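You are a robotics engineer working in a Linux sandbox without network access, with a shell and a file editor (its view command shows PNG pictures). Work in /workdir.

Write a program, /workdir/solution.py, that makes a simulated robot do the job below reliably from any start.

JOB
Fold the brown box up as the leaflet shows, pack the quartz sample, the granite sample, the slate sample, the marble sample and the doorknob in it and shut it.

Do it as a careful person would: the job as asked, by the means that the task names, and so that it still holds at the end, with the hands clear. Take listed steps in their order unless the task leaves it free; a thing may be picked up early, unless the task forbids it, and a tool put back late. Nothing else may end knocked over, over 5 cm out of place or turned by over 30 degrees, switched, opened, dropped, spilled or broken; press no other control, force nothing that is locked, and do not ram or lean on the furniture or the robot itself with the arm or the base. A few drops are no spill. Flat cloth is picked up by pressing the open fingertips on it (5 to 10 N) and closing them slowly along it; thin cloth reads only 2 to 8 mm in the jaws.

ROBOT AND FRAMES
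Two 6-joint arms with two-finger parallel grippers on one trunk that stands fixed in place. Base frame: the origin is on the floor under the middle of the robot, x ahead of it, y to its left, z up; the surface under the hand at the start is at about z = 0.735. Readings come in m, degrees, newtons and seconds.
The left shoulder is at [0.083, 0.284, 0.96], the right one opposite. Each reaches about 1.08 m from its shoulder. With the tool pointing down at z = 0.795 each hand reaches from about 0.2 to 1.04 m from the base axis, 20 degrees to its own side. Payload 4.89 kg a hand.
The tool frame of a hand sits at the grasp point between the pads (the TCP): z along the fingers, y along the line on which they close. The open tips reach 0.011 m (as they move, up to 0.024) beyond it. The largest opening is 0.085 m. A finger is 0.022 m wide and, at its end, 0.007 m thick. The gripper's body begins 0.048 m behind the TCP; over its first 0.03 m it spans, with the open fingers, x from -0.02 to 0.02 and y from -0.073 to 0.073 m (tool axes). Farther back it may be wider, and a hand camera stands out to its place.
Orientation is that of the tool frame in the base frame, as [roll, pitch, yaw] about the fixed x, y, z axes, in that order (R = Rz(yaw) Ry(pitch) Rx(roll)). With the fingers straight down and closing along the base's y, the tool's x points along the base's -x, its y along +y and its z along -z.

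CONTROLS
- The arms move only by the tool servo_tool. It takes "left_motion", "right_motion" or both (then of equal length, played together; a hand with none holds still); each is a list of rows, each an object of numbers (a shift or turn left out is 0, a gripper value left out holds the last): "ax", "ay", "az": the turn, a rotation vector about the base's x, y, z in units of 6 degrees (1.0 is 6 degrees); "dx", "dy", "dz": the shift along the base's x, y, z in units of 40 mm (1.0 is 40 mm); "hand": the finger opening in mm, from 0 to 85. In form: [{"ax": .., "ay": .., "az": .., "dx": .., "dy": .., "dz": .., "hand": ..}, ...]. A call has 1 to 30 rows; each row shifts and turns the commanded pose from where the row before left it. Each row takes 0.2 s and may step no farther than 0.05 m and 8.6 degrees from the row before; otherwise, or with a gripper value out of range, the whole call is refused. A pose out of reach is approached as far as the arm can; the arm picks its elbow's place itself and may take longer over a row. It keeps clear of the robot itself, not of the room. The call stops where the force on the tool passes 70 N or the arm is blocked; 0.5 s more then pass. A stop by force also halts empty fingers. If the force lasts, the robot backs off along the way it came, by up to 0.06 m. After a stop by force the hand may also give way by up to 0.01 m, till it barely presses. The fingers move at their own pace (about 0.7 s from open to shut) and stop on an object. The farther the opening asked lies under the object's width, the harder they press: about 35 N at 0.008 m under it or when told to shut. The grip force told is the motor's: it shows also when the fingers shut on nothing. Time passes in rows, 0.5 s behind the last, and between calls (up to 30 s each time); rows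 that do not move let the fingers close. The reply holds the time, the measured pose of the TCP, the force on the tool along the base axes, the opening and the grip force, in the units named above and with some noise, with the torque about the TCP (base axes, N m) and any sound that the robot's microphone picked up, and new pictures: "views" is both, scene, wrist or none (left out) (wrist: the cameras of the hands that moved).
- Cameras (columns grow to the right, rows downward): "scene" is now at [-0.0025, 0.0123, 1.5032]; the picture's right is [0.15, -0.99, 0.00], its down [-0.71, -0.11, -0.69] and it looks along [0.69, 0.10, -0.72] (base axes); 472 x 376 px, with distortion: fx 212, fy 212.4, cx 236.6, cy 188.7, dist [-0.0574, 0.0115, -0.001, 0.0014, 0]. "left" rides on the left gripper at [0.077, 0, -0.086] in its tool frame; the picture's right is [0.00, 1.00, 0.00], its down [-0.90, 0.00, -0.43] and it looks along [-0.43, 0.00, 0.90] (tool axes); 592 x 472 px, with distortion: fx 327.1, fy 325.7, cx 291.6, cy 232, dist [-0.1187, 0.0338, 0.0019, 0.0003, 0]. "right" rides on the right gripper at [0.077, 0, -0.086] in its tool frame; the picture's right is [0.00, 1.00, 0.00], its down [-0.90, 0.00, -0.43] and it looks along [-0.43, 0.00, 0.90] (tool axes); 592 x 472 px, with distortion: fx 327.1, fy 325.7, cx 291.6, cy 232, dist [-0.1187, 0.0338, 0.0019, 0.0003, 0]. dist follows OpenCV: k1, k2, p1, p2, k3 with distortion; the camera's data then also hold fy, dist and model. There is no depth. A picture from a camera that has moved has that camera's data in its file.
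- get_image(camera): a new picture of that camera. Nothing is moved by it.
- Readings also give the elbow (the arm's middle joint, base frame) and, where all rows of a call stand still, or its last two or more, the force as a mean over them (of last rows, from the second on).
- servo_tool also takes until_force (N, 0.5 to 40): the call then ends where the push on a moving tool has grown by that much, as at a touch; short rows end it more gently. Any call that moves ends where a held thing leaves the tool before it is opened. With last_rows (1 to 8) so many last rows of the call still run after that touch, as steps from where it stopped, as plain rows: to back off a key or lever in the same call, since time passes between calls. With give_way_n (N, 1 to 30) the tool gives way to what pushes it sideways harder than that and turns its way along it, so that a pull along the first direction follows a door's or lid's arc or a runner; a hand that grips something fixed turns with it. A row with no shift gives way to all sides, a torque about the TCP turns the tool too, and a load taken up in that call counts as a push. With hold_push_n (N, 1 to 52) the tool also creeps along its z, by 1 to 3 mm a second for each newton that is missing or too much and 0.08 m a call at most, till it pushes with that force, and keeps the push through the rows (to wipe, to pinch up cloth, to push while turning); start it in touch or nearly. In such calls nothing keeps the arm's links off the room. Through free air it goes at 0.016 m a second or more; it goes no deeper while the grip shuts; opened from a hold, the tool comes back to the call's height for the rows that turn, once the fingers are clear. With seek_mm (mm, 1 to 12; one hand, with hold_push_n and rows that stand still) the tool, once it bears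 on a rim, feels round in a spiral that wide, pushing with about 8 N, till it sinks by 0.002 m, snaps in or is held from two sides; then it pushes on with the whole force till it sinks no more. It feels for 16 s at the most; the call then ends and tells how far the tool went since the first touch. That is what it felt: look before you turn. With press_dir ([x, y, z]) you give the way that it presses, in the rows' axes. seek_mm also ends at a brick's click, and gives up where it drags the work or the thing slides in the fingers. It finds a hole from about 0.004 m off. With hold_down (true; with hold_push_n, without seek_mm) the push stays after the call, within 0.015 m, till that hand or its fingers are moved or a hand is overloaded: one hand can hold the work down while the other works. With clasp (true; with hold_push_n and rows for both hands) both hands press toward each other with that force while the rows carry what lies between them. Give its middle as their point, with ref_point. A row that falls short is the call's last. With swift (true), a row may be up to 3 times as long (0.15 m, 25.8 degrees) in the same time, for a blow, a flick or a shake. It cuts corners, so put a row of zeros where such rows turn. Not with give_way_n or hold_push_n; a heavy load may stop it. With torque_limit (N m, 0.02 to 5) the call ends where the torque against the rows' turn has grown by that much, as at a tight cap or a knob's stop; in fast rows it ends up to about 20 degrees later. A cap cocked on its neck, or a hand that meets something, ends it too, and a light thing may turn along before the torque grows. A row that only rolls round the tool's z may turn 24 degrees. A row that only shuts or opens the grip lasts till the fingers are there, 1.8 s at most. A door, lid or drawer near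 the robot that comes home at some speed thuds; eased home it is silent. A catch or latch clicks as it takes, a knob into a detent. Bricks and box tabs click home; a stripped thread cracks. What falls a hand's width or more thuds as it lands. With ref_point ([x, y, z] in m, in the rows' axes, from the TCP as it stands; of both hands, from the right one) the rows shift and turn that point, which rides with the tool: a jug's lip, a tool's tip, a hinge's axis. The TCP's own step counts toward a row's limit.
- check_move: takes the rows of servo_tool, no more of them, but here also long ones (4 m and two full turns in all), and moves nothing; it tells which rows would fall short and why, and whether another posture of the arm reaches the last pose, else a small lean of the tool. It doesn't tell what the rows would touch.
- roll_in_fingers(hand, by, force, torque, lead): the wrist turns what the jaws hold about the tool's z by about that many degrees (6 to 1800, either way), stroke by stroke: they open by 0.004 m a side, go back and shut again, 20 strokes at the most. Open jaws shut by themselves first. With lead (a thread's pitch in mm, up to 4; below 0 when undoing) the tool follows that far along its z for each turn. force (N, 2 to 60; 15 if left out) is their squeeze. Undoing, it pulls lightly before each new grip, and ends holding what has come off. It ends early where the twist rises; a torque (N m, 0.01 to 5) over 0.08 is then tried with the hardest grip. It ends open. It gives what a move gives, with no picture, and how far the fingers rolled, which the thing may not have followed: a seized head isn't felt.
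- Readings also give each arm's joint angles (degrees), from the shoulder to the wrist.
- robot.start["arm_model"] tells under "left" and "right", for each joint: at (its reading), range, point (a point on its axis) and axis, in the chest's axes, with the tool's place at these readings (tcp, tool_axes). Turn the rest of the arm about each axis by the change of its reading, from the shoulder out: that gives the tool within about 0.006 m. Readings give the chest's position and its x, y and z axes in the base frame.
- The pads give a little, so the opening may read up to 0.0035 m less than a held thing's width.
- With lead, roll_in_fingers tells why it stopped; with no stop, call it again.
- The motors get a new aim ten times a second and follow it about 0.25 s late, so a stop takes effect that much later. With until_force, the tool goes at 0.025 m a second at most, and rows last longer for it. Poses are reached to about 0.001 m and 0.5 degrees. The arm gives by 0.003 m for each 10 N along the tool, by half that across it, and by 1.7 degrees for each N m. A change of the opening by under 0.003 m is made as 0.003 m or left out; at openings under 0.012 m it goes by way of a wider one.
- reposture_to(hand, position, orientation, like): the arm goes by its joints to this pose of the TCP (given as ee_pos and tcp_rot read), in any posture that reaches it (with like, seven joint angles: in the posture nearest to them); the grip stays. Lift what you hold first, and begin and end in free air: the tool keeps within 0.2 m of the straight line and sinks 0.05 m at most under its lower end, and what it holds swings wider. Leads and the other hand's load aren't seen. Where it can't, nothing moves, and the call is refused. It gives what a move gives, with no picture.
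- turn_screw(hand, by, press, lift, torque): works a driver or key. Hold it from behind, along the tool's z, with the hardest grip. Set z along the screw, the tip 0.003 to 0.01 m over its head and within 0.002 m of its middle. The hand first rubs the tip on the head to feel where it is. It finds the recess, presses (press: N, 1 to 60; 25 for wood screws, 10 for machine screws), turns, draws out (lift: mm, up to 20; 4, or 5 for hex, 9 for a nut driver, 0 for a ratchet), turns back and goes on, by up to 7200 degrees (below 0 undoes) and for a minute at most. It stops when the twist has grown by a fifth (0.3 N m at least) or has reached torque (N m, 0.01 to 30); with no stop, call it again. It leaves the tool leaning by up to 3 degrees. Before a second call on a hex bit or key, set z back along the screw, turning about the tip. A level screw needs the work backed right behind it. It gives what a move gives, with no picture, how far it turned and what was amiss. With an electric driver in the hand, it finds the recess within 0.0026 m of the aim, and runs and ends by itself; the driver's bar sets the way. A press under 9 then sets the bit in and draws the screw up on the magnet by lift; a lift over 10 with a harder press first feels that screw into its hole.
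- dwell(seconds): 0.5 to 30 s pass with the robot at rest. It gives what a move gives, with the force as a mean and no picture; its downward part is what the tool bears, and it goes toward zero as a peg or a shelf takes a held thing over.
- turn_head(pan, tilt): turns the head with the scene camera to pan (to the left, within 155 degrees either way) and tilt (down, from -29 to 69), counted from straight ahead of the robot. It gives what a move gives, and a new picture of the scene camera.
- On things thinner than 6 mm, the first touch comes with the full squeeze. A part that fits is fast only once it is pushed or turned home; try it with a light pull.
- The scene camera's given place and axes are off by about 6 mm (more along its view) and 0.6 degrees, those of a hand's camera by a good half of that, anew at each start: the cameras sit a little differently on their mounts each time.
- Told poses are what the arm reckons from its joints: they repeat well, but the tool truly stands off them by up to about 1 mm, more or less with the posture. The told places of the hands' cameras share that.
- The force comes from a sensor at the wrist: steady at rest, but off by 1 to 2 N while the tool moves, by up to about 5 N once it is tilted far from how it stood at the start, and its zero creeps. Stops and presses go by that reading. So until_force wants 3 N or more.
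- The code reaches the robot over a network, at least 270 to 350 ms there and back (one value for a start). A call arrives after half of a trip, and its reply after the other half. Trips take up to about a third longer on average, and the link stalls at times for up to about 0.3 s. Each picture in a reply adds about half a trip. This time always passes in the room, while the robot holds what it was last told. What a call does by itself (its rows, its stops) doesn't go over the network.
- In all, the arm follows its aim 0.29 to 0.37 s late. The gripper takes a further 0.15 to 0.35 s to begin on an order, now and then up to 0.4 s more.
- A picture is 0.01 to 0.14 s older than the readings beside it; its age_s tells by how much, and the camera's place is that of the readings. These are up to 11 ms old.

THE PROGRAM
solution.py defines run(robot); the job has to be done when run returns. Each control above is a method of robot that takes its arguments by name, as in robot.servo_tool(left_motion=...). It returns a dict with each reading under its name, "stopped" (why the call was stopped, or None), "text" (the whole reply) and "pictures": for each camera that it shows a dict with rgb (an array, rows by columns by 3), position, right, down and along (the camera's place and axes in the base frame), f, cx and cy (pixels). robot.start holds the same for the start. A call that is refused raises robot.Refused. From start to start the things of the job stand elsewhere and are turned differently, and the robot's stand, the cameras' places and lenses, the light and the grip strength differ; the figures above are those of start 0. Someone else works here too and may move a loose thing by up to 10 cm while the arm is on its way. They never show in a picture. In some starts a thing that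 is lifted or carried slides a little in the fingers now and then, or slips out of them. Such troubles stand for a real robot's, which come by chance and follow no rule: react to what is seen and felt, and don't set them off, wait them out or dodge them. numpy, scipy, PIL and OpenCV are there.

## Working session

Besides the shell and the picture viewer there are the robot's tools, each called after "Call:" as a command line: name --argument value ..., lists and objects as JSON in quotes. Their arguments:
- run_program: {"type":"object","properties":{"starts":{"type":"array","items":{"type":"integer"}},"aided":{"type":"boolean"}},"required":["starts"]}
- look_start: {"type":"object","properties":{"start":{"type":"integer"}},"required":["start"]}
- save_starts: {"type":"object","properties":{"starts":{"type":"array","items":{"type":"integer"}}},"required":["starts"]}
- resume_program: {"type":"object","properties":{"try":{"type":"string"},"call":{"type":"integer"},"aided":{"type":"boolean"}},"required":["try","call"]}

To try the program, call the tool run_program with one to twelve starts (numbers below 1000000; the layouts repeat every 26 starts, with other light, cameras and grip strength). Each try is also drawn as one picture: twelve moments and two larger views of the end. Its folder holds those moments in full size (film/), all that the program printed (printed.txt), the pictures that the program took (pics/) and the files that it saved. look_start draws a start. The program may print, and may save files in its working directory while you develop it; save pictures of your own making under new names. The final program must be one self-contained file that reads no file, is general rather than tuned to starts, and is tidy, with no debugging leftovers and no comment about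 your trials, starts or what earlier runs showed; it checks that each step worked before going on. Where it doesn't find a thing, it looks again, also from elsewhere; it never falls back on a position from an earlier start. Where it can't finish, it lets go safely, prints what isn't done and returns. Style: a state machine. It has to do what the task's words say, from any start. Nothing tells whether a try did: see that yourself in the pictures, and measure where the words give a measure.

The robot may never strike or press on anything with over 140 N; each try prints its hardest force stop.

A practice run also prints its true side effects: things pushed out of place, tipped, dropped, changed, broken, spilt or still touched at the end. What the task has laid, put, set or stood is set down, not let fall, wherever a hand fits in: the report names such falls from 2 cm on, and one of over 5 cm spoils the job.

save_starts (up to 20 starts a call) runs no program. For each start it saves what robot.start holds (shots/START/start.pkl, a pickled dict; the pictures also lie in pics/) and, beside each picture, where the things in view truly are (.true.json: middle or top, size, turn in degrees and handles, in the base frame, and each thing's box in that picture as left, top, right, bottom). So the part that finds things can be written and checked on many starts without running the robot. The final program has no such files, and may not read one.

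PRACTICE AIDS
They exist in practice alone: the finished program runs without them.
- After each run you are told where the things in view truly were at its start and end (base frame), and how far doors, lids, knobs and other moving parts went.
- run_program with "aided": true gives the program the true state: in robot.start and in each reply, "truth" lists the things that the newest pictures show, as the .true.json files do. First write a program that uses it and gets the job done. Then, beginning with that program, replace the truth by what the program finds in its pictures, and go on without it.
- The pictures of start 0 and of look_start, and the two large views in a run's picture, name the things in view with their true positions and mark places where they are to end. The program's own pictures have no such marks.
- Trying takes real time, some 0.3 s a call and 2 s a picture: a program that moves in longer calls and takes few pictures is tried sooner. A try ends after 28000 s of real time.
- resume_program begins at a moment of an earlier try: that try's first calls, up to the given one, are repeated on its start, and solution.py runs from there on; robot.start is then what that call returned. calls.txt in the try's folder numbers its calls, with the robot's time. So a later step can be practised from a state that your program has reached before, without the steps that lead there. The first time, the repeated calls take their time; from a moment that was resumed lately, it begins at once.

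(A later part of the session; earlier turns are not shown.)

View /workdir/runs/053_start166/film.png

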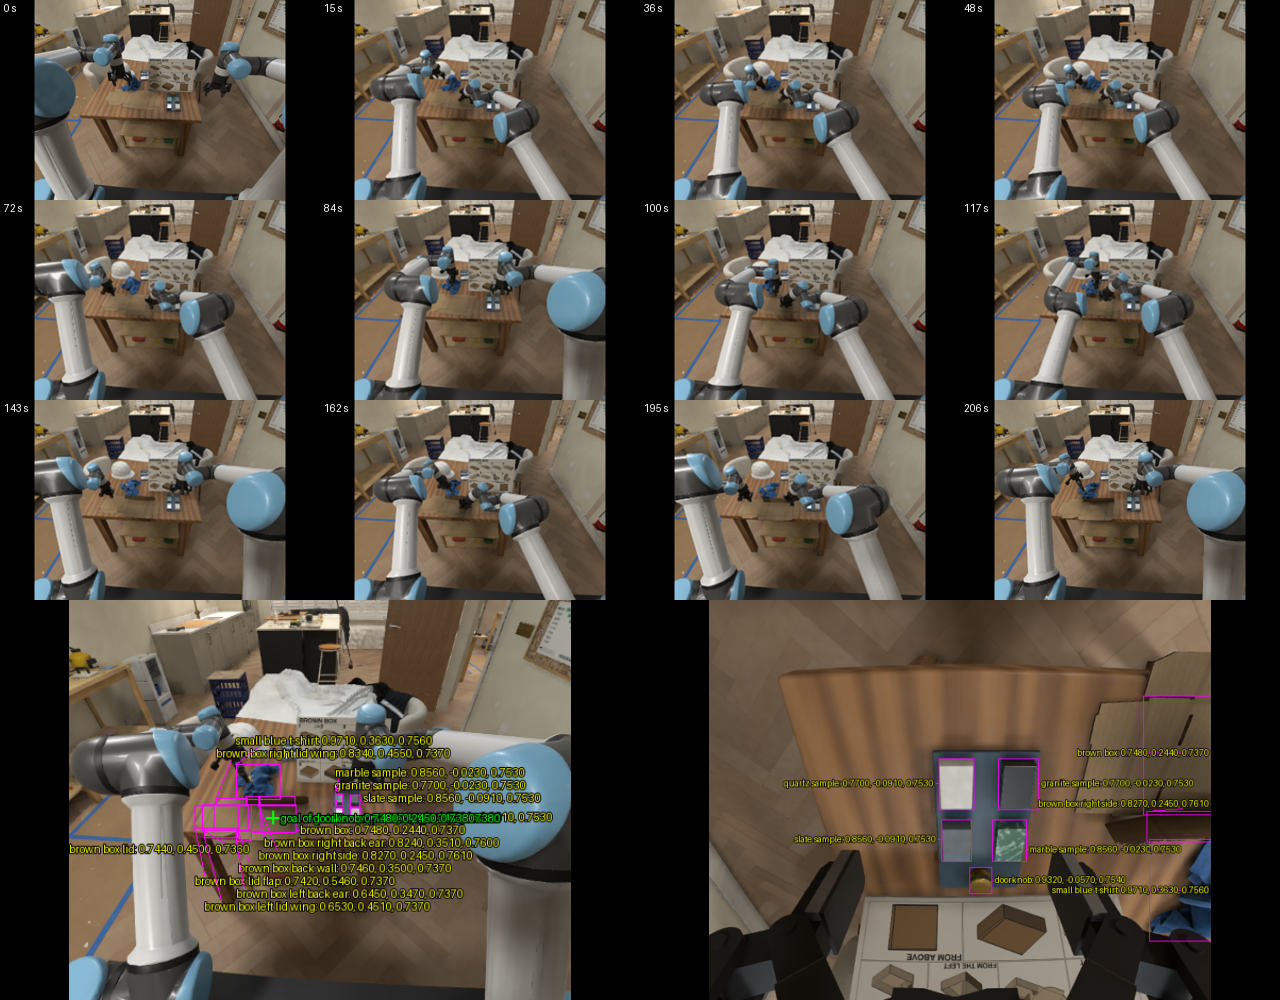

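```bash
cd /workdir && wc -l dev/src/*.py && cat dev/build.py && cat dev/src/a_base.py
```

```text
  142 dev/src/a_base.py
  211 dev/src/b_hands.py
  544 dev/src/c_vision.py
  289 dev/src/d_moves.py
  610 dev/src/e_job.py
 1796 total
"""build.py [final] [truth=0/1] [stop=state] [verbose=1] [snap=RUN:n] [out=path]"""
import sys,glob,json,re,ast
o=dict(a.split('=',1) if '=' in a else (a,'1') for a in sys.argv[1:])
src=''.join(open(f).read() for f in sorted(glob.glob('/workdir/dev/src/*.py')))
if 'final' not in o:
    snap=None
    if 'snap' in o:
        r,n=o['snap'].split(':')
        for l in open(glob.glob(f'/workdir/runs/{r}*/trace.txt')[0]):
            if l.startswith('==') and f' n={n} ' in l: snap=eval(l.split('SNAP',1)[1]); snap['n']=int(n)
        assert snap
    src+=f"\n\nFAKE={int(o.get('fake',0))}; STOP_AT={o.get('stop')!r}; VERBOSE={int(o.get('verbose',0))}; WALL={int(o.get('wall',999))}; SNAP={snap!r}\n"+open('/workdir/dev/shim.py').read()
    if 'extra' in o: src+='\n'+open(o['extra']).read()
open(o.get('out','/workdir/solution.py'),'w').write(src)
"""Fold the flat brown box, pack the four samples and the doorknob in it and shut it.

Lengths are in millimetres and angles in degrees. Most poses are given in the box frame: its origin is on the
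table under the middle of the box's base, u points away from the robot, v toward the lid and z up.

Card springs back, so every crease is bent well past its right angle while the other hand holds the work down.
After each step a hand camera measures where the box is and how its panels stand.
"""
from collections import Counter, namedtuple
from contextlib import contextmanager
from itertools import product
import re
import weakref

import cv2
import numpy as np
from scipy import ndimage, optimize
from scipy.spatial import KDTree
from scipy.spatial.transform import Rotation

X, Y, Z = np.eye(3)
HANDS = ('left', 'right')
TABLE_Z = 735.0


class Setback(Exception):
    """A step could not be carried out."""


def sin(angle):
    return np.sin(np.radians(angle))


def cos(angle):
    return np.cos(np.radians(angle))


def vec(*parts):
    return np.array(parts, float)


def turned(axis, angle):
    return Rotation.from_rotvec(np.asarray(axis) * np.radians(angle)).as_matrix()


def wrapped(angle, period=360):
    return (angle + period / 2) % period - period / 2


# ------------------------------------------------------------------ the box

CARD = 3.0
WALL_TOP = 51.0
Panel = namedtuple('Panel', 'parent hinge out outline')


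def both_halves(half):
    return half + [(-u, v) for u, v in reversed(half)]


def cut_pattern():
    """Each panel's parent, a point of its crease, the way it extends from there and its outline, all laid flat."""
    panels = {
        'base': Panel(None, (0, 0), (0, 1), both_halves([(76.5, -81.6), (76.5, 81.6)])),
        'front wall': Panel('base', (0, -81.6), (0, -1), both_halves([(76.5, -81.6), (76.5, -129.8)])),
        'wall top': Panel('front wall', (0, -129.8), (0, -1), both_halves([(73.5, -129.8), (73.5, -136.6)])),
        'inner wall': Panel('wall top', (0, -136.6), (0, -1), both_halves(
            [(73.5, -136.6), (70.5, -183), (58, -183), (58, -185.7), (25, -185.7), (25, -183)])),
        'back wall': Panel('base', (0, 81.6), (0, 1), both_halves([(76.5, 81.6), (76.5, 129.7)])),
        'lid': Panel('back wall', (0, 129.7), (0, 1), both_halves([(72, 129.7), (72, 282.8)])),
        'flap': Panel('lid', (0, 282.8), (0, 1), both_halves([(66.5, 282.8), (55.5, 321.5)])),
    }
    for name, s in (('near', -1), ('far', 1)):
        side = f'{name} side'
        for panel, parent, (u, v), (du, dv), outline in (
                (side, 'base', (76.5, 0), (1, 0), [(76.5, -78.3), (124.5, -78.3), (124.5, 78.3), (76.5, 78.3)]),
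                (f'{name} front ear', side, (76.5, -78.3), (0, -1),
                 [(79.5, -78.3), (79.5, -138.5), (112, -138.5), (122.5, -119), (122.5, -78.3)]),
                (f'{name} back ear', side, (76.5, 78.3), (0, 1),
                 [(79.5, 78.3), (79.5, 132.5), (112, 132.5), (122.5, 113), (122.5, 78.3)]),
                (f'{name} wing', 'lid', (72, 235), (1, 0),
                 [(72, 135), (88, 142), (102, 157), (111.5, 178), (111.5, 259), (72, 275)])):
            panels[panel] = Panel(parent, (s * u, v), (s * du, dv), [(s * a, b) for a, b in outline])
    return panels


PANELS = cut_pattern()


def reach_of(name):
    """How far a panel extends from its crease."""
    panel = PANELS[name]
    return max(np.subtract(corner, panel.hinge) @ panel.out for corner in panel.outline)


class Crease(namedtuple('Crease', 'point out up')):
    """A point of a crease, and the panel's direction and inner normal before it is bent."""

    def direction(self, angle):
        return self.out * cos(angle) + self.up * sin(angle)

    def normal(self, angle):
        return self.up * cos(angle) - self.out * sin(angle)

    def back(self, angle, radius):
        """The point on the panel's outer face at this distance from the crease."""
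        return self.point + radius * self.direction(angle) - CARD / 2 * self.normal(angle)

    def moved(self, shift):
        return self._replace(point=self.point + shift)


def placing(name, angles):
    """The turn and shift that take a panel from the flat pattern to where it stands, in the box frame."""
    panel = PANELS[name]
    if panel.parent is None:
        return np.eye(3), np.zeros(3)
    turn, shift = placing(panel.parent, angles)
    bend = turned(np.cross(vec(*panel.out, 0), Z), angles.get(name, 0))
    hinge = vec(*panel.hinge, CARD / 2)
    return turn @ bend, shift + turn @ (hinge - bend @ hinge)


def crease_of(name, angles=None):
    panel = PANELS[name]
    turn, shift = placing(panel.parent, angles or {})
    return Crease(turn @ vec(*panel.hinge, CARD / 2) + shift, turn @ vec(*panel.out, 0), turn @ Z)


class Frame(namedtuple('Frame', 'x y yaw')):
    """A frame that lies on the table."""

    @property
    def axes(self):
        return turned(Z, self.yaw)

    def to_base(self, points):
        return np.asarray(points) @ self.axes.T + vec(self.x, self.y, TABLE_Z)

    def from_base(self, points):
        return (np.asarray(points) - vec(self.x, self.y, TABLE_Z)) @ self.axes
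```

```bash
cd /workdir && cat dev/src/b_hands.py
```

```text
# ------------------------------------------------------------------ the hands

Pose = namedtuple('Pose', 'tip axes opening', defaults=[0])
DOWN = turned(Y, 180)
STILL = {'dx': 0.0}
FINGER_HALF_WIDTH = 11.0
FINGER_HALF_THICKNESS = 7.0
GIVE = 0.45                 # how far the arm yields to a push, per newton
DRAG_LAG = 4.5              # how far a dragging hand moves before the card follows
SHUT_FINGERS = np.array([(x, side * np.interp(depth, [0, 25, 60], [6.5, 7.5, 28]), -depth)
                         for x in (-FINGER_HALF_WIDTH, FINGER_HALF_WIDTH) for side in (-1, 1) for depth in range(50)])


def leaning(right=0, back=0, yaw=0):
    """Fingers down, the wrist leaning to the right (-v) and back toward the robot (-u); yaw turns all of it."""
    return turned(Z, yaw) @ turned(Y, -back) @ turned(X, right) @ DOWN


def finger_reach(opening):
    """How far the fingertips reach beyond the TCP: they swing on an arc."""
    return np.sqrt(57.5 ** 2 - (min(opening, 85) / 2 - 5.5) ** 2) - 33


def finger_at(point, axes, opening, side):
    """The pose that puts the tip of one finger (on side +-1 of the tool's y) at this point."""
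    return Pose(point - side * opening / 2 * axes[:, 1], axes, opening)


def finger_hull(pose):
    """Points in and on both fingers, which thicken toward the gripper's body."""
    depths = np.arange(0, 62, 3)
    points = [(x, side * (pose.opening / 2 + share * thickness), -depth)
              for depth, thickness in zip(depths, np.interp(depths, (8, 12, 34, 41), (6.5, 11.5, 11.5, 31)))
              for x, side, share in product((-FINGER_HALF_WIDTH, 0, FINGER_HALF_WIDTH), (-1, 1), (0, 0.33, 0.67, 1))]
    return pose.tip + points @ pose.axes.T


def shifted(pose, u=0, v=0, z=0):
    return pose._replace(tip=pose.tip + vec(u, v, z))


def at_height(pose, z):
    return pose._replace(tip=vec(*pose.tip[:2], z))


class Hands:
    """Moves the fingertips along paths that are given in a frame on the table."""

    def __init__(self, robot):
        self.robot, self.reply, self.frame = robot, robot.start, Frame(0, 0, 0)
        self.aim, self.told_opening, self.clicks = {}, {}, 0
        for hand in HANDS:
            self.aim[hand] = self.tcp(hand)
            self.told_opening[hand] = min(round(self.opening(hand)), 85)

    def call(self, control, **arguments):
        self.reply = getattr(self.robot, control)(**arguments)
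        self.clicks += sum(line.count('click') for line in self.reply['text'].splitlines() if line.startswith('heard'))
        return self.reply

    def tcp(self, hand):
        axes = Rotation.from_euler('xyz', self.reply[hand + '_tcp_rot'], degrees=True).as_matrix()
        return 1000 * np.array(self.reply[hand + '_ee_pos']), axes

    def opening(self, hand):
        return 1000 * self.reply[hand + '_opening']

    def grips(self, hand):
        return self.reply[hand + '_gripper_force'] > 10 and self.opening(hand) > 4

    def force(self, hand):
        return np.array(self.reply[hand + '_ft_force']) @ self.frame.axes

    def pose(self, hand):
        """Where the hand is, with the opening that it was last told."""
        position, axes = self.tcp(hand)
        opening = self.told_opening[hand]
        tip = self.frame.from_base(position + finger_reach(opening) * axes[:, 2])
        return Pose(tip, self.frame.axes.T @ axes, opening)

    def target(self, pose):
        axes = self.frame.axes @ pose.axes
        return self.frame.to_base(pose.tip) - finger_reach(pose.opening) * axes[:, 2], axes

    def rows(self, paths, step, turn):
        """Rows that take the hands through their paths in step, and the row at which each waypoint is reached."""
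        legs = {}
        for hand, path in paths.items():
            stops = [self.aim[hand]] + [self.target(pose) for pose in path]
            legs[hand] = [(b[0] - a[0], Rotation.from_matrix(b[1] @ a[1].T).as_rotvec(degrees=True))
                          for a, b in zip(stops, stops[1:])]
        counts = np.max([[max(1, np.linalg.norm(shift) / step, np.linalg.norm(spin) / turn) for shift, spin in leg]
                         for leg in legs.values()], axis=0)
        counts = np.ceil(counts).astype(int)
        rows = {hand: [] for hand in paths}
        for hand, path in paths.items():
            opening = self.told_opening[hand]
            for pose, (shift, spin), count in zip(path, legs[hand], counts):
                row = dict(zip(('dx', 'dy', 'dz', 'ax', 'ay', 'az'), (np.r_[shift / 40, spin / 6] / count).tolist()))
                first = row if pose.opening == opening else dict(row, hand=float(pose.opening))
                rows[hand] += [first] + [row] * (count - 1)
                opening = pose.opening
        return rows, np.cumsum(counts)

    def play(self, rows, options):
        """Returns None if all rows ran as asked, else the number of the row in which they stopped, and why."""
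        total = len(next(iter(rows.values())))
        for first in range(0, total, 30):
            motions = {hand + '_motion': part[first:first + 30] for hand, part in rows.items()}
            reply = self.call('servo_tool', **motions, **options)
            if reply['stopped']:
                row = re.search(r'row (\d+)', reply['stopped'])
                return first + (int(row.group(1)) if row else 1), reply['stopped']
            if 'out of reach' in reply['text']:
                return first + 30, 'out of reach'
        return None

    def move(self, step=45, turn=8, rest=0, carrying=False, touch=None, **paths):
        """Runs through the hands' waypoints; returns False if a touch or the loss of the load ended it early."""
        for _ in range(4):
            rows, ends = self.rows(paths, step, turn)
            stop = self.play({hand: part + [STILL] * rest for hand, part in rows.items()},
                             {'until_force': touch} if touch else {})
            if stop is None:
                for hand, path in paths.items():
                    self.aim[hand], self.told_opening[hand] = self.target(path[-1]), path[-1].opening
                return True
            row, reason = stop
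            leg = min(np.searchsorted(ends, row), len(ends) - 1)
            for hand, path in paths.items():
                self.aim[hand], self.told_opening[hand] = self.tcp(hand), path[leg].opening
            if 'held thing' in reason:
                if carrying and not all(map(self.grips, paths)):
                    return False
            elif reason != 'out of reach':
                if touch and 'limit' not in reason:
                    return False
                break
            paths = {hand: path[leg:] for hand, path in paths.items()}
        raise Setback(reason)

    def go(self, hand, *path, **how):
        return self.move(**{hand: path}, **how)

    def settle(self, hand, *path, **how):
        """A move that ends at rest in free air, where the aim can be set right after a press."""
        self.go(hand, *path, rest=1, **how)
        if np.linalg.norm(self.aim[hand][0] - self.tcp(hand)[0]) > 1.5:
            self.aim[hand] = self.tcp(hand)

    def rise(self, hand, height):
        pose = self.pose(hand)
        self.settle(hand, at_height(pose, max(pose.tip[2], height)))

    def grip(self, hand, opening):
        self.call('servo_tool', **{hand + '_motion': [{'hand': float(opening)}]})
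        self.told_opening[hand] = opening
        return self.opening(hand)

    def wait(self, seconds):
        if seconds:
            self.call('dwell', seconds=seconds)

    def hold_down(self, hand, newtons=35):
        """Presses down from just above the card and keeps pressing until this hand moves again."""
        self.call('servo_tool', **{hand + '_motion': [STILL] * 6},
                  hold_push_n=newtons, hold_down=True, press_dir=[0, 0, -1])
        self.bear(hand)
        if self.force(hand)[2] < 0.7 * newtons - 2:
            raise Setback(f'the {hand} hand does not bear on anything')

    def gather(self, hand, newtons=8):
        """Presses the open fingertips on cloth and closes them slowly along it."""
        self.hold_down(hand, newtons)
        openings = [*np.arange(self.told_opening[hand] - 6, 12, -6), 0, 0, 0, 0]
        self.call('servo_tool', **{hand + '_motion': [{'hand': float(opening)} for opening in openings]},
                  hold_push_n=newtons, press_dir=[0, 0, -1])
        self.told_opening[hand] = 0
        self.bear(hand)

    def drag(self, goal, newtons=10, **presses):
        """Presses the fingertips on the card below them and slides it along until the frame lies at the goal."""
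        start, change = np.array(self.frame), np.subtract(goal, self.frame)
        count = int(np.clip(max(np.hypot(*change[:2]) / 7, abs(change[2]) / 1.5), 3, 21))
        stops = [Frame(*(start + share * change)) for share in np.linspace(0, 1, count + 1)[1:]]
        paths = {hand: [pose._replace(tip=self.frame.from_base(stop.to_base(pose.tip)),
                                      axes=self.frame.axes.T @ stop.axes @ pose.axes) for stop in stops]
                 for hand, pose in presses.items()}
        for hand, path in paths.items():
            travel = path[-1].tip - presses[hand].tip
            path.append(shifted(path[-1], *travel * (0.07 + DRAG_LAG / (np.linalg.norm(travel) + 0.5))))
        rows, _ = self.rows(paths, 45, 8)
        self.call('servo_tool', **{hand + '_motion': [STILL] * 6 + rows[hand] + [STILL] * 2 for hand in rows},
                  hold_push_n=newtons, press_dir=[0, 0, -1])
        self.frame = goal
        for hand in presses:
            self.bear(hand)

    def bear(self, hand):
        """Takes note that a press has left the arm's aim below the place where its hand is."""
        position, axes = self.tcp(hand)
        self.aim[hand] = position - GIVE * self.force(hand)[2] * Z, axes

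    def picture(self, hand):
        """A picture from the hand's camera; with a grainy camera, the mean of several."""
        picture = self.robot.get_image(camera=hand)['pictures'][hand]
        rgb = picture['rgb'].astype(np.float32)
        grain = np.median(np.abs(rgb - cv2.GaussianBlur(rgb, (0, 0), 1.5))[:250]) / rgb[:250].mean()
        more = [self.robot.get_image(camera=hand)['pictures'][hand]['rgb'] for _ in range(min(3, int(8000 * grain ** 2)))]
        return dict(picture, rgb=np.mean([rgb] + more, axis=0, dtype=np.float32))
```

```bash
cd /workdir && cat dev/src/c_vision.py | head -280
```

```text
# ------------------------------------------------------------------ seeing lines

SLANTS = np.arange(0, 180, 15)
BROWN, BLUE = -0.22, -0.73      # limits of a colour's warmth, counted from that of card and wood


def tints(rgb, floor):
    """Log brightness, redness and yellowness."""
    red, green, blue = np.moveaxis(np.log(rgb + floor), -1, 0)
    return np.dstack([green, red - green, green - blue])


def bell(slant, length, width):
    """A filter that smooths along a line of this slant, and each tap's distance from that line."""
    row, column = np.mgrid[-10:11, -10:11]
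    along, across = column * cos(slant) + row * sin(slant), row * cos(slant) - column * sin(slant)
    weights = np.exp(-((along / length) ** 2 + (across / width) ** 2) / 2)
    return weights / weights.sum(), across


def beside(image, slant, distance):
    return [np.roll(image, (round(way * cos(slant)), round(-way * sin(slant))), (0, 1)) for way in (-distance, distance)]


def sharp_steps(image, slant):
    """The height of the colour step across a line of this slant; soft slopes, such as shadows, count little."""
    weights = np.multiply(*bell(slant, 3.5, 1))
    steps = np.linalg.norm(cv2.filter2D(image, -1, weights / weights[weights > 0].sum()), axis=-1)
    return np.maximum(steps - np.minimum(*beside(steps, slant, 3.4)), 0)


def dashed_lines(image, slant):
    """How strongly a narrow line of this slant is dashed, as the cut edge of corrugated card is."""
    ripple = np.abs(cv2.filter2D(image, -1, bell(slant, 0.8, 0.8)[0] - bell(slant, 3, 0.8)[0]))
    ripple = cv2.filter2D(ripple, -1, bell(slant, 5, 0.9)[0])
    return np.maximum(ripple - np.maximum(*beside(ripple, slant, 4.5)), 0)


def clear_of_gripper(shape, opening):
    """The part of a hand camera's picture that its own fingers do not hide."""
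    mask, inner = np.pad(np.ones(np.subtract(shape, 2), np.uint8), 1), 1.3 * opening
    top = 264 + inner / 7
    finger = np.array([(inner - 9, top), (inner + 42, top), (inner + 70, 330), (305, 430 - 0.7 * inner), (305, 480),
                       (-5, 480), (-5, 415), (inner - 32, 415), (inner - 20, 300)])
    for side in (-1, 1):
        cv2.fillPoly(mask, [(finger * (side, 1) + (shape[1] / 2 - 2, 0)).astype(np.int32)], 0)
    return mask > 0


class View:
    """A hand camera's picture. Its mount is the camera's error: a shift and a turn in its own axes."""

    def __init__(self, hand, picture, opening, mount):
        self.hand = hand
        self.told = 1000 * np.array(picture['position']), np.transpose([picture[k] for k in ('right', 'down', 'along')])
        self.focus, self.centre = vec(picture['f'], picture['fy']), vec(picture['cx'], picture['cy'])
        self.distortion = picture['dist']
        self.remount(mount)
        rgb = picture['rgb']
        self.clear = clear_of_gripper(rgb.shape[:2], opening)
        self.colour = tints(cv2.GaussianBlur(rgb, (0, 0), 2), 4)
        self.colour -= np.median(self.colour[self.clear & (self.colour[..., 1:].sum(-1) > 0.3)], axis=0)
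        self.warmth, self.greenness = self.colour[..., 2] + self.colour[..., 1], self.colour[..., 2] - self.colour[..., 1]
        brown = self.clear & ndimage.binary_erosion(self.warmth > BROWN, iterations=3)
        weighted = tints(rgb, 15) * np.float32([1, 3, 2])
        steps = np.array([sharp_steps(weighted, slant) for slant in SLANTS])
        faint = 0.025 + 1.5 * np.percentile(steps[:, brown], 80)
        self.outlines = Cue(self, steps, 2 * faint, self.clear)
        self.card_outlines = Cue(self, steps, faint, brown)
        self.dashes = Cue(self, np.array([dashed_lines(weighted[..., 0], slant) for slant in SLANTS]), 0.015, brown)

    def remount(self, mount):
        position, axes = self.told
        self.position = position + axes @ mount[:3]
        self.axes = axes @ Rotation.from_rotvec(mount[3:], degrees=True).as_matrix()

    def project(self, points):
        local = (points - self.position) @ self.axes
        depth = np.maximum(local[..., 2], 20)
        x, y = local[..., 0] / depth, local[..., 1] / depth
        k1, k2, p1, p2, k3 = self.distortion
        square = x * x + y * y
        gain = 1 + square * (k1 + square * (k2 + square * k3)) + 2 * (p1 * y + p2 * x)
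        return np.stack([x * gain + p2 * square, y * gain + p1 * square], axis=-1) * self.focus + self.centre

    def cells(self, pixels):
        rows, columns = self.clear.shape
        return (np.clip(pixels[..., 1] + 0.5, 0, rows - 1).astype(int),
                np.clip(pixels[..., 0] + 0.5, 0, columns - 1).astype(int))

    def at(self, image, points):
        """What a map of the picture holds at these points."""
        return image[self.cells(self.project(points))]


class Cue:
    """How strongly a view shows one kind of line at each slant and pixel. A model's edge is a pair of near points."""

    def __init__(self, view, strength, faint, mask):
        self.view, self.strength, self.faint = weakref.proxy(view), strength, faint
        self.mask = ndimage.binary_erosion(mask, iterations=2)
        self.spread = {0: np.rint(255 * self.clarity(strength)).astype(np.uint8)}

    def lines(self, edges):
        """The pixel, direction and slant number of each edge."""
        ends = self.view.project(edges)
        direction = ends[..., 1, :] - ends[..., 0, :]
        slant = np.rint(np.arctan2(direction[..., 1], direction[..., 0]) / np.pi * len(SLANTS)).astype(int)
        return ends[..., 0, :] + direction / 2, direction, slant % len(SLANTS)

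    def shares(self, edges):
        """Edges that fall on one another in the picture share one vote."""
        pixels = self.lines(edges)[0]
        return 1 / np.maximum(KDTree(pixels).query_ball_point(pixels, 5, return_length=True), 1)

    def clarity(self, strength):
        return strength / (strength + self.faint)

    def support(self, edges, slack=1):
        """From -0.5 to 0.5: whether the picture shows each edge within slack pixels; 0 where it cannot tell."""
        if slack not in self.spread:
            kernel = np.ones((2 * slack + 1,) * 2, np.uint8)
            self.spread[slack] = np.array([cv2.dilate(layer, kernel) for layer in self.spread[0]])
        pixels, _, slant = self.lines(edges)
        rows, columns = self.view.cells(pixels)
        return (self.spread[slack][slant, rows, columns] / 255 - 0.5) * self.mask[rows, columns]

    def nearest(self, edges, reach):
        """For each edge: the pixel of the line that the picture shows nearby, its normal and its weight."""
        pixels, direction, slant = self.lines(edges)
        normal = direction[:, ::-1] * (-1, 1) / (np.linalg.norm(direction, axis=1, keepdims=True) + 1e-6)
        offsets = np.arange(-reach - 1, reach + 1.1, 0.5)
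        probes = pixels[:, None] + offsets[:, None] * normal[:, None]
        profile = ndimage.map_coordinates(
            self.strength, [slant[:, None] + 0 * offsets, probes[..., 1], probes[..., 0]], order=1)
        before, here, after = profile[:, :-4], profile[:, 2:-2], profile[:, 4:]
        merit = self.clarity(here) * (here > before) * (here >= after) * np.exp(-(offsets[2:-2] / reach) ** 2)
        best = np.arange(len(edges)), merit.argmax(axis=1)
        bend = np.minimum(before[best] - 2 * here[best] + after[best], -1e-6)
        offset = offsets[2:-2][best[1]] + np.clip((before[best] - after[best]) / (2 * bend), -0.5, 0.5)
        weight = self.clarity(here[best]) ** 2 * (merit[best] > 0) * self.mask[self.view.cells(pixels)]
        return pixels + offset[:, None] * normal, normal, weight * self.shares(edges)


def grid(*ranges):
    return np.stack(np.meshgrid(*ranges, indexing='ij'), axis=-1).reshape(-1, len(ranges))


def around(reach, step):
    return np.arange(-np.ceil(reach / step), np.ceil(reach / step) + 1) * step


def edges_along(corners, spacing):
    """Edges spread over the sides of a polygon."""
    edges = []
    for start, end in zip(np.array(corners, float), np.roll(corners, -1, axis=0)):
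        length = np.linalg.norm(end - start)
        count = round(length / spacing)
        edges += [start + (end - start) * ((k + 0.5) / count + vec(-1, 1) / length)[:, None] for k in range(count)]
    return np.array(edges)


def laid_at(points, frames):
    """The points of a shape in the base frame, for each of many frames."""
    frames = np.reshape(frames, (-1,) + (1,) * (points.ndim - 1) + (3,))
    c, s, (u, v, z) = cos(frames[..., 2]), sin(frames[..., 2]), np.moveaxis(points, -1, 0)
    return np.stack([frames[..., 0] + c * u - s * v, frames[..., 1] + s * u + c * v, TABLE_Z + z + 0 * c], axis=-1)


def laid(shape, frame):
    """A shape is a list of cues, each with the edges that it should show."""
    return [(cue, frame.to_base(edges)) for cue, edges in shape]


def votes(shape, slack=1):
    return np.concatenate([cue.support(edges, slack) * cue.shares(edges) for cue, edges in shape])


def fit_of(shape):
    """The mean support of those edges that can be judged, lessened if they are few."""
    judged = sum((cue.support(edges) != 0) @ cue.shares(edges) for cue, edges in shape)
    return votes(shape).sum() / max(judged, 20)


def search(shape, guess, reach, swing, step):
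    """The frame within reach and swing of a guess at which a shape is best borne out, from coarse to fine."""
    view, outline = shape[0][0].view, shape[0][1]
    pivot = outline.mean(axis=(0, 1)) * (1, 1, 0)
    middle, radius = guess.to_base(pivot), np.sqrt(2 * np.mean((outline - pivot)[..., :2] ** 2))
    steps, scale = vec(step, step, np.degrees(step / radius)), view.focus[0] / np.linalg.norm(view.position - middle)
    frames = vec(*middle[:2], guess.yaw) + grid(around(reach, step), around(reach, step), around(swing, steps[2]))
    parts = [(cue, edges - pivot, cue.shares(guess.to_base(edges))) for cue, edges in shape]
    while True:
        skip, slack = 1 + len(outline) * len(frames) // 3000000, round(0.55 * steps[0] * scale)
        scores = [sum(cue.support(laid_at(edges[::skip], some), slack) @ shares[::skip] for cue, edges, shares in parts)
                  for some in np.array_split(frames, 1 + len(frames) // 300)]
        frames = frames[np.argsort(-np.concatenate(scores))[:30]]
        if steps[0] < 1:
            x, y, yaw = frames[0]
            return Frame(*(vec(x, y, 0) - turned(Z, yaw) @ pivot)[:2], yaw)
        steps /= 2
        frames = np.unique((frames[:, None] + grid(*[(-1, 0, 1)] * 3) * steps).reshape(-1, 3).round(4), axis=0)


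def adjust(shape_for, guess, expected, leeway):
    """Least squares: the numbers for which shape_for(numbers), in the base frame, lies on the pictures' lines."""
    def pixels(numbers):
        return np.concatenate([cue.lines(edges)[0] for cue, edges in shape_for(numbers)])

    numbers, stiffness = np.array(guess, float), np.asarray(leeway, float) ** -2
    for reach in (3, 3, 2, 2, 2):
        found = [cue.nearest(edges, reach) for cue, edges in shape_for(numbers)]
        targets, normals, weights = map(np.concatenate, zip(*found))
        here = pixels(numbers)
        misses = np.sum((targets - here) * normals, axis=1)
        slopes = np.array([np.sum((pixels(numbers + 0.1 * unit) - here) * normals, axis=1) / 0.1
                           for unit in np.eye(len(numbers))])
        weighted = slopes * weights / (1 + (2.5 * misses / reach) ** 2)
        numbers += np.linalg.solve(weighted @ slopes.T + np.diag(stiffness),
                                   weighted @ misses + stiffness * (expected - numbers))
    return numbers


# ------------------------------------------------------------------ seeing the box

SLOTS = [[(s * u, v) for u, v in ((23.5, -78), (60, -78), (60, -73.5), (23.5, -73.5))] for s in (-1, 1)]
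NUMBER = {name: number for number, name in enumerate(PANELS)}


def lineage(name):
    return [name] + lineage(PANELS[name].parent) if name else []


class BoxModel:
    """The edges of both faces of each panel and the dashed middle of its cut edges, and which of them can be seen."""

    CORNER, FINENESS = vec(-130, -190), 3

    def __init__(self):
        self.pattern = np.full((520 * self.FINENESS, 260 * self.FINENESS), -1, np.int8)
        outlines = [(NUMBER[name], panel.outline) for name, panel in PANELS.items()]
        for number, outline in outlines + [(-1, slot) for slot in SLOTS]:
            cv2.fillPoly(self.pattern, [np.rint((outline - self.CORNER) * self.FINENESS).astype(np.int32)], number)
        parts = [(number, edges_along([(u, v, z) for u, v in outline], 6))
                 for number, outline in outlines + [(NUMBER['base'], slot) for slot in SLOTS] for z in (0, 1.5, CARD)]
        flat = np.concatenate([edges for _, edges in parts])
        owner = np.concatenate([[number] * len(edges) for number, edges in parts])
        middle, along = flat.mean(axis=1), (flat[:, 1] - flat[:, 0]) / 2
        neighbours = np.array([self.panel_at(middle + side * np.cross(along, Z)) for side in (-1, 1)])
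        crease = np.where(neighbours.min(axis=0) >= 0, neighbours.max(axis=0), -1)
        inner_corner, dashed = (crease >= 0) & (middle[:, 2] == CARD), middle[:, 2] == 1.5
        flat[inner_corner] += np.array([vec(*panel.out, 0) for panel in PANELS.values()])[owner[inner_corner], None] * 1.6
        keep = np.where(dashed, (crease < 0) & (np.abs(along[:, 1]) > 0.7), ~inner_corner | (crease == owner))
        self.flat, self.owner, self.crease, self.dashed = flat[keep], owner[keep], crease[keep], dashed[keep]

    def panel_at(self, points):
        cells = np.clip(np.rint((points[..., :2] - self.CORNER) * self.FINENESS), 0,
                        np.subtract(self.pattern.shape[::-1], 1)).astype(int)
        return self.pattern[cells[..., 1], cells[..., 0]]

    def posed(self, angles):
        """Each panel's turn and shift, and all edges in the box frame."""
        turns, shifts = map(np.array, zip(*[placing(name, angles) for name in PANELS]))
        return turns, shifts, self.flat @ turns[self.owner].transpose(0, 2, 1) + shifts[self.owner, None]

    def in_sight(self, view, panels, frame, angles):
        """For each cue, the numbers of those edges of the panels that it should show."""
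        turns, shifts, edges = self.posed(angles)
        folded = np.array([abs(angles[name]) > 25 for name in PANELS] + [True])
        chosen = np.flatnonzero(np.isin(self.owner, [NUMBER[name] for name in panels]) & folded[self.crease])
        starts = (edges[chosen].mean(axis=1) - shifts[:, None]) @ turns
        rays = (frame.from_base(view.position) - shifts[:, None]) @ turns - starts
        rays /= np.linalg.norm(rays, axis=-1, keepdims=True)
        hidden = self.dashed[chosen] & (np.abs(rays[self.owner[chosen], np.arange(len(chosen)), 2]) > 0.75)
        for face in (0, CARD):
            way = (face - starts[..., 2]) / (rays[..., 2] + 1e-9)
            met = self.panel_at(starts + way[..., None] * rays) == np.arange(len(PANELS))[:, None]
            hidden |= np.any(met & (way > 0.5), axis=0)
        chosen = chosen[~hidden]
```

```bash
cd /workdir && cat dev/src/c_vision.py | tail -n +281
```

```text
        return [(view.card_outlines, chosen[~self.dashed[chosen]]), (view.dashes, chosen[self.dashed[chosen]])]

    def shape(self, sight, angles):
        edges = self.posed(angles)[2]
        return [(cue, edges[chosen]) for cue, chosen in sight if len(chosen)]


# ------------------------------------------------------------------ seeing the things

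BOARD = 8.0
SURE_FIT, LIKELY_FIT, LEAST_FIT = 0.15, 0.1, 0.05
Solid = namedtuple('Solid', 'kind length width middle top foot')
Thing = namedtuple('Thing', 'solid frame floor fit look')


def block(kind, size, pitch=0, roll=0, lift=0):
    """A block that rests on its lowest corner: the height of its middle and the corners of its top and foot."""
    turn, half = turned(Y, pitch) @ turned(X, roll), np.divide(size, 2)
    middle = lift + np.abs(turn[2]) @ half
    return Solid(kind, *size[:2], middle,
                 *[half * [(1, -1, z), (1, 1, z), (-1, 1, z), (-1, -1, z)] @ turn.T + middle * Z for z in (1, -1)])


def upright_knob(lift=0):
    rim = np.array([(15.5 * cos(angle), 15.5 * sin(angle), lift) for angle in range(0, 360, 15)])
    return Solid('knob', 32, 32, lift + 10, rim + 21 * Z, rim)


FLAT, ON_EDGE = (56, 36, 20), (56, 20, 36)
UPRIGHT = (block('sample', FLAT), upright_knob())
TOPPLED = (*[block('sample', FLAT, lift=lift) for lift in (20, 49)],
           *[block('sample', ON_EDGE, lift=lift) for lift in (0, 20)], upright_knob(lift=20))
LEANING = (*[block('sample', FLAT, pitch=pitch) for pitch in (12, 24, 36)],
           *[block('sample', FLAT, roll=roll, lift=lift) for roll, lift in ((15, 0), (35, 0), (35, 20))],
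           *[block('sample', ON_EDGE, roll=25, lift=lift) for lift in (0, 20)])

# What is to be packed: each thing's kind, and the brightness and greenness that tell it from the others.
THINGS = {'quartz sample': ('sample', (0.7, 0)), 'granite sample': ('sample', (-0.7, 0)),
          'slate sample': ('sample', (0.1, 0)), 'marble sample': ('sample', (0.2, 0.25)), 'doorknob': ('knob', (0, 0.4))}


def tinted_like(view, solid, points):
    """Whether the picture has the colour of brass, or of stone, at these points."""
    warmth, clear = view.at(view.warmth, points), view.at(view.clear, points)
    if solid.kind == 'knob':
        return clear & (warmth > BROWN) & (view.at(view.greenness, points) > 0.24)
    return clear & (warmth < BROWN) & (warmth > BLUE - 0.08)


def fit_solid(view, solid, spot):
    """The thing that lies about this spot, on the blue board or on something brown."""
    top, foot = edges_along(solid.top, 4), edges_along(solid.foot, 4)
    swing = 0 if solid.length == solid.width else 180 if np.ptp(solid.top[:, 2]) > 1 else 90
    frame = search([(view.outlines, top + BOARD / 2 * Z)], Frame(*spot, 0), 8, swing, 4)
    outward, sight = np.cross(top[:, 1] - top[:, 0], Z) / 2, frame.from_base(view.position) - foot[:, 0]
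    facing = np.sum(outward * sight, axis=1) / sight[:, 2]
    ground = np.median(view.at(view.warmth, frame.to_base(foot[:, 0] + 5 * outward + BOARD / 2 * Z)[facing > -0.2]))
    floor = BOARD if ground < BROWN - 0.2 else CARD / 2
    top, foot = top + floor * Z, foot + floor * Z
    shape = [(view.outlines, np.r_[top, foot[facing > 0.3]])]
    frame = search(shape, frame, 4, 0, 2)
    frame = Frame(*adjust(lambda numbers: laid(shape, Frame(*numbers)), frame, frame, (3, 3, 3)))
    support, side = view.outlines.support(frame.to_base(top)), np.rint(np.arctan2(*outward.T[:2]) / np.pi * 2) % 4
    middle = top.mean(axis=(0, 1))
    face = frame.to_base(np.concatenate([middle + share * (top[:, 0] - middle) for share in (0.3, 0.6, 0.85)]))
    fit = (support.mean() + min(support[side == k].mean() for k in range(4))) / 2
    fit -= max(0, 0.7 - tinted_like(view, solid, face).mean())
    if floor == BOARD:
        fit -= 2 * max(0, 0.1 + ground - np.median(view.at(view.warmth, face)))
    look = np.percentile(view.at(view.colour[..., 0], face), 10), np.median(view.at(view.greenness, face))
    return Thing(solid, frame, floor, fit, vec(*look))


def apart(thing, spot):
    return np.hypot(*np.subtract(thing.frame[:2], spot[:2]))


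def distinct(found):
    """The surest things first, and of those that overlap only the surest."""
    kept = []
    for thing in sorted(found, key=lambda thing: -thing.fit):
        if all(apart(thing, other.frame) > 32 for other in kept):
            kept.append(thing)
    return kept


def fit_solids(view, solids, spots):
    """Fits each solid at each spot that has its colour."""
    for solid in solids:
        tops = np.c_[spots, np.full(len(spots), TABLE_Z + solid.top[:, 2].mean() + BOARD / 2)]
        tinted = tinted_like(view, solid, tops[:, None] + grid((-6, 0, 6), (-6, 0, 6), (0,))).mean(axis=1)
        yield from (fit_solid(view, solid, spot) for spot in spots[tinted > 0.8])


def named(found, names):
    """Gives the surest of the things found the names that suit their kinds and looks best."""
    things = {}
    for kind in ('sample', 'knob'):
        alike = [name for name in names if THINGS[name][0] == kind]
        best = [thing for thing in found if thing.solid.kind == kind][:len(alike)]
        costs = [[np.sum(((thing.look - THINGS[name][1]) * (1, 3)) ** 2) for name in alike] for thing in best]
        pairs = optimize.linear_sum_assignment(np.reshape(costs, (len(best), len(alike))))
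        things.update({alike[column]: best[row] for row, column in zip(*pairs)})
    return things


Snag = namedtuple('Snag', 'end depth tip handle')


class Eyes:
    """What is known of the cameras' mounts, the table's edge, the box's place and its panels' angles."""

    MOUNT_LEEWAY = (3, 3, 5, 0.35, 0.35, 0.35)
    GOOD_FIT = 0.15
    TABLE_THICKNESS = 27.0

    def __init__(self):
        self.box = BoxModel()
        self.edge, self.frame, self.fit, self.angles = None, None, 0, dict.fromkeys(PANELS, 0.0)
        self.mounts, self.falls = {hand: np.zeros(6) for hand in HANDS}, []

    def shape(self, view, panels, frame, angles):
        return self.box.shape(self.box.in_sight(view, panels, frame, angles), angles)

    def scan(self, view, name, panels, frame, angles):
        """The angle of a panel at which the box's edges are best borne out."""
        def score(angle, slack):
            shape = self.shape(view, panels, frame, {**angles, name: angle})
            return votes(laid(shape, frame), slack).sum() - abs(angle - angles[name]) / 80

        step = min(4, 150 / reach_of(name))
        rough = sorted(np.arange(-70 if name.endswith(' ear') else 0, 135, step), key=lambda angle: -score(angle, 2))[:5]
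        fine = np.unique(np.add.outer(rough, around(step / 2, step / 4)).round(3))
        return max(fine, key=lambda angle: score(angle, 0))

    def locate(self, shape):
        """Where a shape lies: near where it was, unless it fits clearly better farther off."""
        near, far = search(shape, self.frame, 9, 3, 3), search(shape, self.frame, 120, 45, 8)
        return far if votes(laid(shape, far)).sum() > votes(laid(shape, near)).sum() + 3 else near

    def measure(self, view, names, panels, case):
        """Searches for the box, then for the named panels' angles; returns how well all that fits, too."""
        def placed_without(unknown):
            return [panel for panel in panels if not set(lineage(panel)) & set(unknown)]

        def shape_for(numbers):
            return laid(self.box.shape(sight, {**angles, **dict(zip(names, numbers[3:]))}), Frame(*numbers[:3]))

        angles = {**self.angles, **case}
        frame = self.locate(self.shape(view, placed_without(names), self.frame, angles))
        for done, name in enumerate(names, 1):
            angles[name] = self.scan(view, name, placed_without(names[done:]), frame, angles)
        sight = self.box.in_sight(view, panels, frame, angles)
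        guess = vec(*frame, *[angles[name] for name in names])
        numbers = adjust(shape_for, guess, guess, [3, 3, 1] + [3] * len(names))
        return fit_of(shape_for(numbers)), Frame(*numbers[:3]), {**angles, **dict(zip(names, numbers[3:]))}

    def track(self, view, names, panels, cases, least_fit):
        """Measures the box's place and the named panels' angles. Each case is a guess at how other panels stand."""
        self.fit, frame, angles = max((self.measure(view, names, panels, case) for case in cases),
                                      key=lambda result: result[0])
        if self.fit > least_fit:
            self.frame = frame
            self.angles.update(angles)
        return self.fit > least_fit

    def find_blank(self, view):
        """Finds the flat box anywhere on the robot's left."""
        guess = self.frame or Frame(760, 190, 0)
        return self.calibrate([view], search(self.shape(view, PANELS, guess, self.angles), guess, 220, 50, 10))

    def calibrate(self, views, frame):
        """Fits the box's place and the cameras' mounts to views of the box, which lies about at frame."""
        def shape_for(numbers):
            for view in views:
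                view.remount(numbers[3:].reshape(2, 6)[HANDS.index(view.hand)])
            return laid(sum(shapes, []), Frame(*numbers[:3]))

        def pixels(shape):
            return np.concatenate([cue.lines(edges)[0] for cue, edges in shape]).ravel()

        def misses(numbers):
            return np.r_[(pixels(shape_for(numbers)) - seen) / 10, (numbers - expected) / leeway]

        def best_match(view, shape):
            """The shape's pixels where it matches best, with the camera a little nearer or farther."""
            matches = []
            for depth in around(10, 5):
                view.remount(vec(0, 0, depth, 0, 0, 0))
                placed = laid(shape, search(shape, frame, 16, 3, 4))
                matches.append((votes(placed).sum(), pixels(placed)))
            return max(matches, key=lambda match: match[0])[1]

        shapes = [self.shape(view, PANELS, frame, self.angles) for view in views]
        seen = np.concatenate([best_match(view, shape) for view, shape in zip(views, shapes)])
        expected, leeway = vec(*frame, *np.zeros(12)), vec(10, 10, 3, *self.MOUNT_LEEWAY * 2)
        numbers = optimize.least_squares(misses, expected, x_scale=leeway, max_nfev=5).x
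        for _ in range(2):
            numbers = adjust(shape_for, numbers, expected, leeway)
        self.fit = min(fit_of([part]) for part in shape_for(numbers) if part[0] is part[0].view.card_outlines)
        if self.fit > self.GOOD_FIT:
            self.frame, self.mounts = Frame(*numbers[:3]), dict(zip(HANDS, numbers[3:].reshape(2, 6)))
        return self.fit > self.GOOD_FIT

    def find_edge(self, view):
        """Finds the x of the table's near edge: a long line beyond which the picture is redder."""
        camera = view.position
        xs = self.edge + around(35, 1.0) if self.edge else camera[0] + np.arange(-80.0, 300)
        points = grid(xs, camera[1] + around(330, 4), (TABLE_Z,)).reshape(len(xs), -1, 3)
        on_box = ndimage.binary_dilation(self.box.panel_at(self.frame.from_base(points)) >= 0, np.ones((9, 5)))
        bare = view.at(view.clear & (view.warmth > BROWN - 0.3), points) & ~on_box
        bare = ndimage.binary_erosion(bare, np.ones((17, 1)))
        redness = ndimage.uniform_filter1d(view.at(view.colour[..., 1], points), 8, axis=0)
        step = np.clip(np.roll(redness, -6, axis=0) - np.roll(redness, 6, axis=0), -0.05, 0.08) / 0.08
        line = view.outlines.support(points[:, :, None] + np.outer((-1, 1), Y), 0) + 0.5
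        merit = np.prod([(part * bare).sum(axis=1) / np.maximum(bare.sum(axis=1), 25) for part in (step, line)], axis=0)
        if merit.max() > 0.12:
            seen = xs[merit.argmax()]
            self.edge = seen + max(0, seen - camera[0]) * self.TABLE_THICKNESS / (camera[2] - TABLE_Z)
        return merit.max() > 0.12

    def cloth_on_blank(self, view):
        """Where blue cloth reaches onto the flat box's far edge: at the lid's end (1) and at the tray's (-1)."""
        points = grid(np.arange(30, 200, 2), np.arange(0, 350, 2), (CARD,)).reshape(85, -1, 3)
        u, v = points[..., 0], points[..., 1]
        blue = ndimage.binary_opening(view.at(view.clear & (view.warmth < BLUE), self.frame.to_base(points)))
        card = ndimage.binary_dilation(self.box.panel_at(points) >= 0)
        depth = 2 * (ndimage.distance_transform_edt(card) - ndimage.distance_transform_edt(~card))
        snags = []
        for end in (1, -1):
            touching = blue & (depth > -5) & (end * (v - 135) > 0)
            if touching.sum() > 5:
                deepest = depth[touching].max()
                tip = points[touching & (depth > deepest - 3)].mean(axis=0)
                across = v[blue & (np.abs(u - tip[0] - 28) < 3) & (np.abs(v - tip[1]) < 75)]
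                border = end * np.max(end * across, initial=end * tip[1])
                snags.append(Snag(end, deepest, tip, vec(tip[0] + 36, border - end * 25, 0)))
        return snags

    def solids(self, view, spots, least_fit, scatter=np.inf):
        """All samples and knobs that lie about any of these spots. Within scatter of a fall they may lie anyhow."""
        found = [thing for thing in fit_solids(view, UPRIGHT, spots) if thing.fit > least_fit]
        spots = spots[[any(np.hypot(*(spot - fall)) < scatter for fall in self.falls) for spot in spots]]
        for solids, doubt in ((TOPPLED, 0.03), (LEANING, 0.06)):
            plain = [thing for thing in found if thing.fit > 0.25]
            spots = spots[[all(apart(thing, spot) > 20 for thing in plain) for spot in spots]]
            found += [thing._replace(fit=thing.fit - doubt) for thing in fit_solids(view, solids, spots)
                      if thing.fit - doubt > SURE_FIT]
        return distinct(found)

    def things(self, view):
        """The samples and knobs that the view shows outside the box."""
        spots = grid(self.edge + np.arange(6, 350, 12), view.position[1] + around(250, 12))
        outside = np.abs(self.frame.from_base(np.c_[spots, np.zeros(len(spots))])[:, :2]).max(axis=1) > 72
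        return self.solids(view, spots[outside], LIKELY_FIT, scatter=90)

    def contents(self, view):
        return self.solids(view, self.frame.to_base(grid(around(60, 12), around(60, 12), (0,)))[:, :2], SURE_FIT)

    def closer(self, view, thing):
        """The thing as a close view shows it, or None if it is no longer there."""
        found = self.solids(view, thing.frame[:2] + grid(around(20, 10), around(20, 10)), LEAST_FIT)
        return next((near for near in found if near.solid.kind == thing.solid.kind and apart(near, thing.frame) < 25),
                    None)
```

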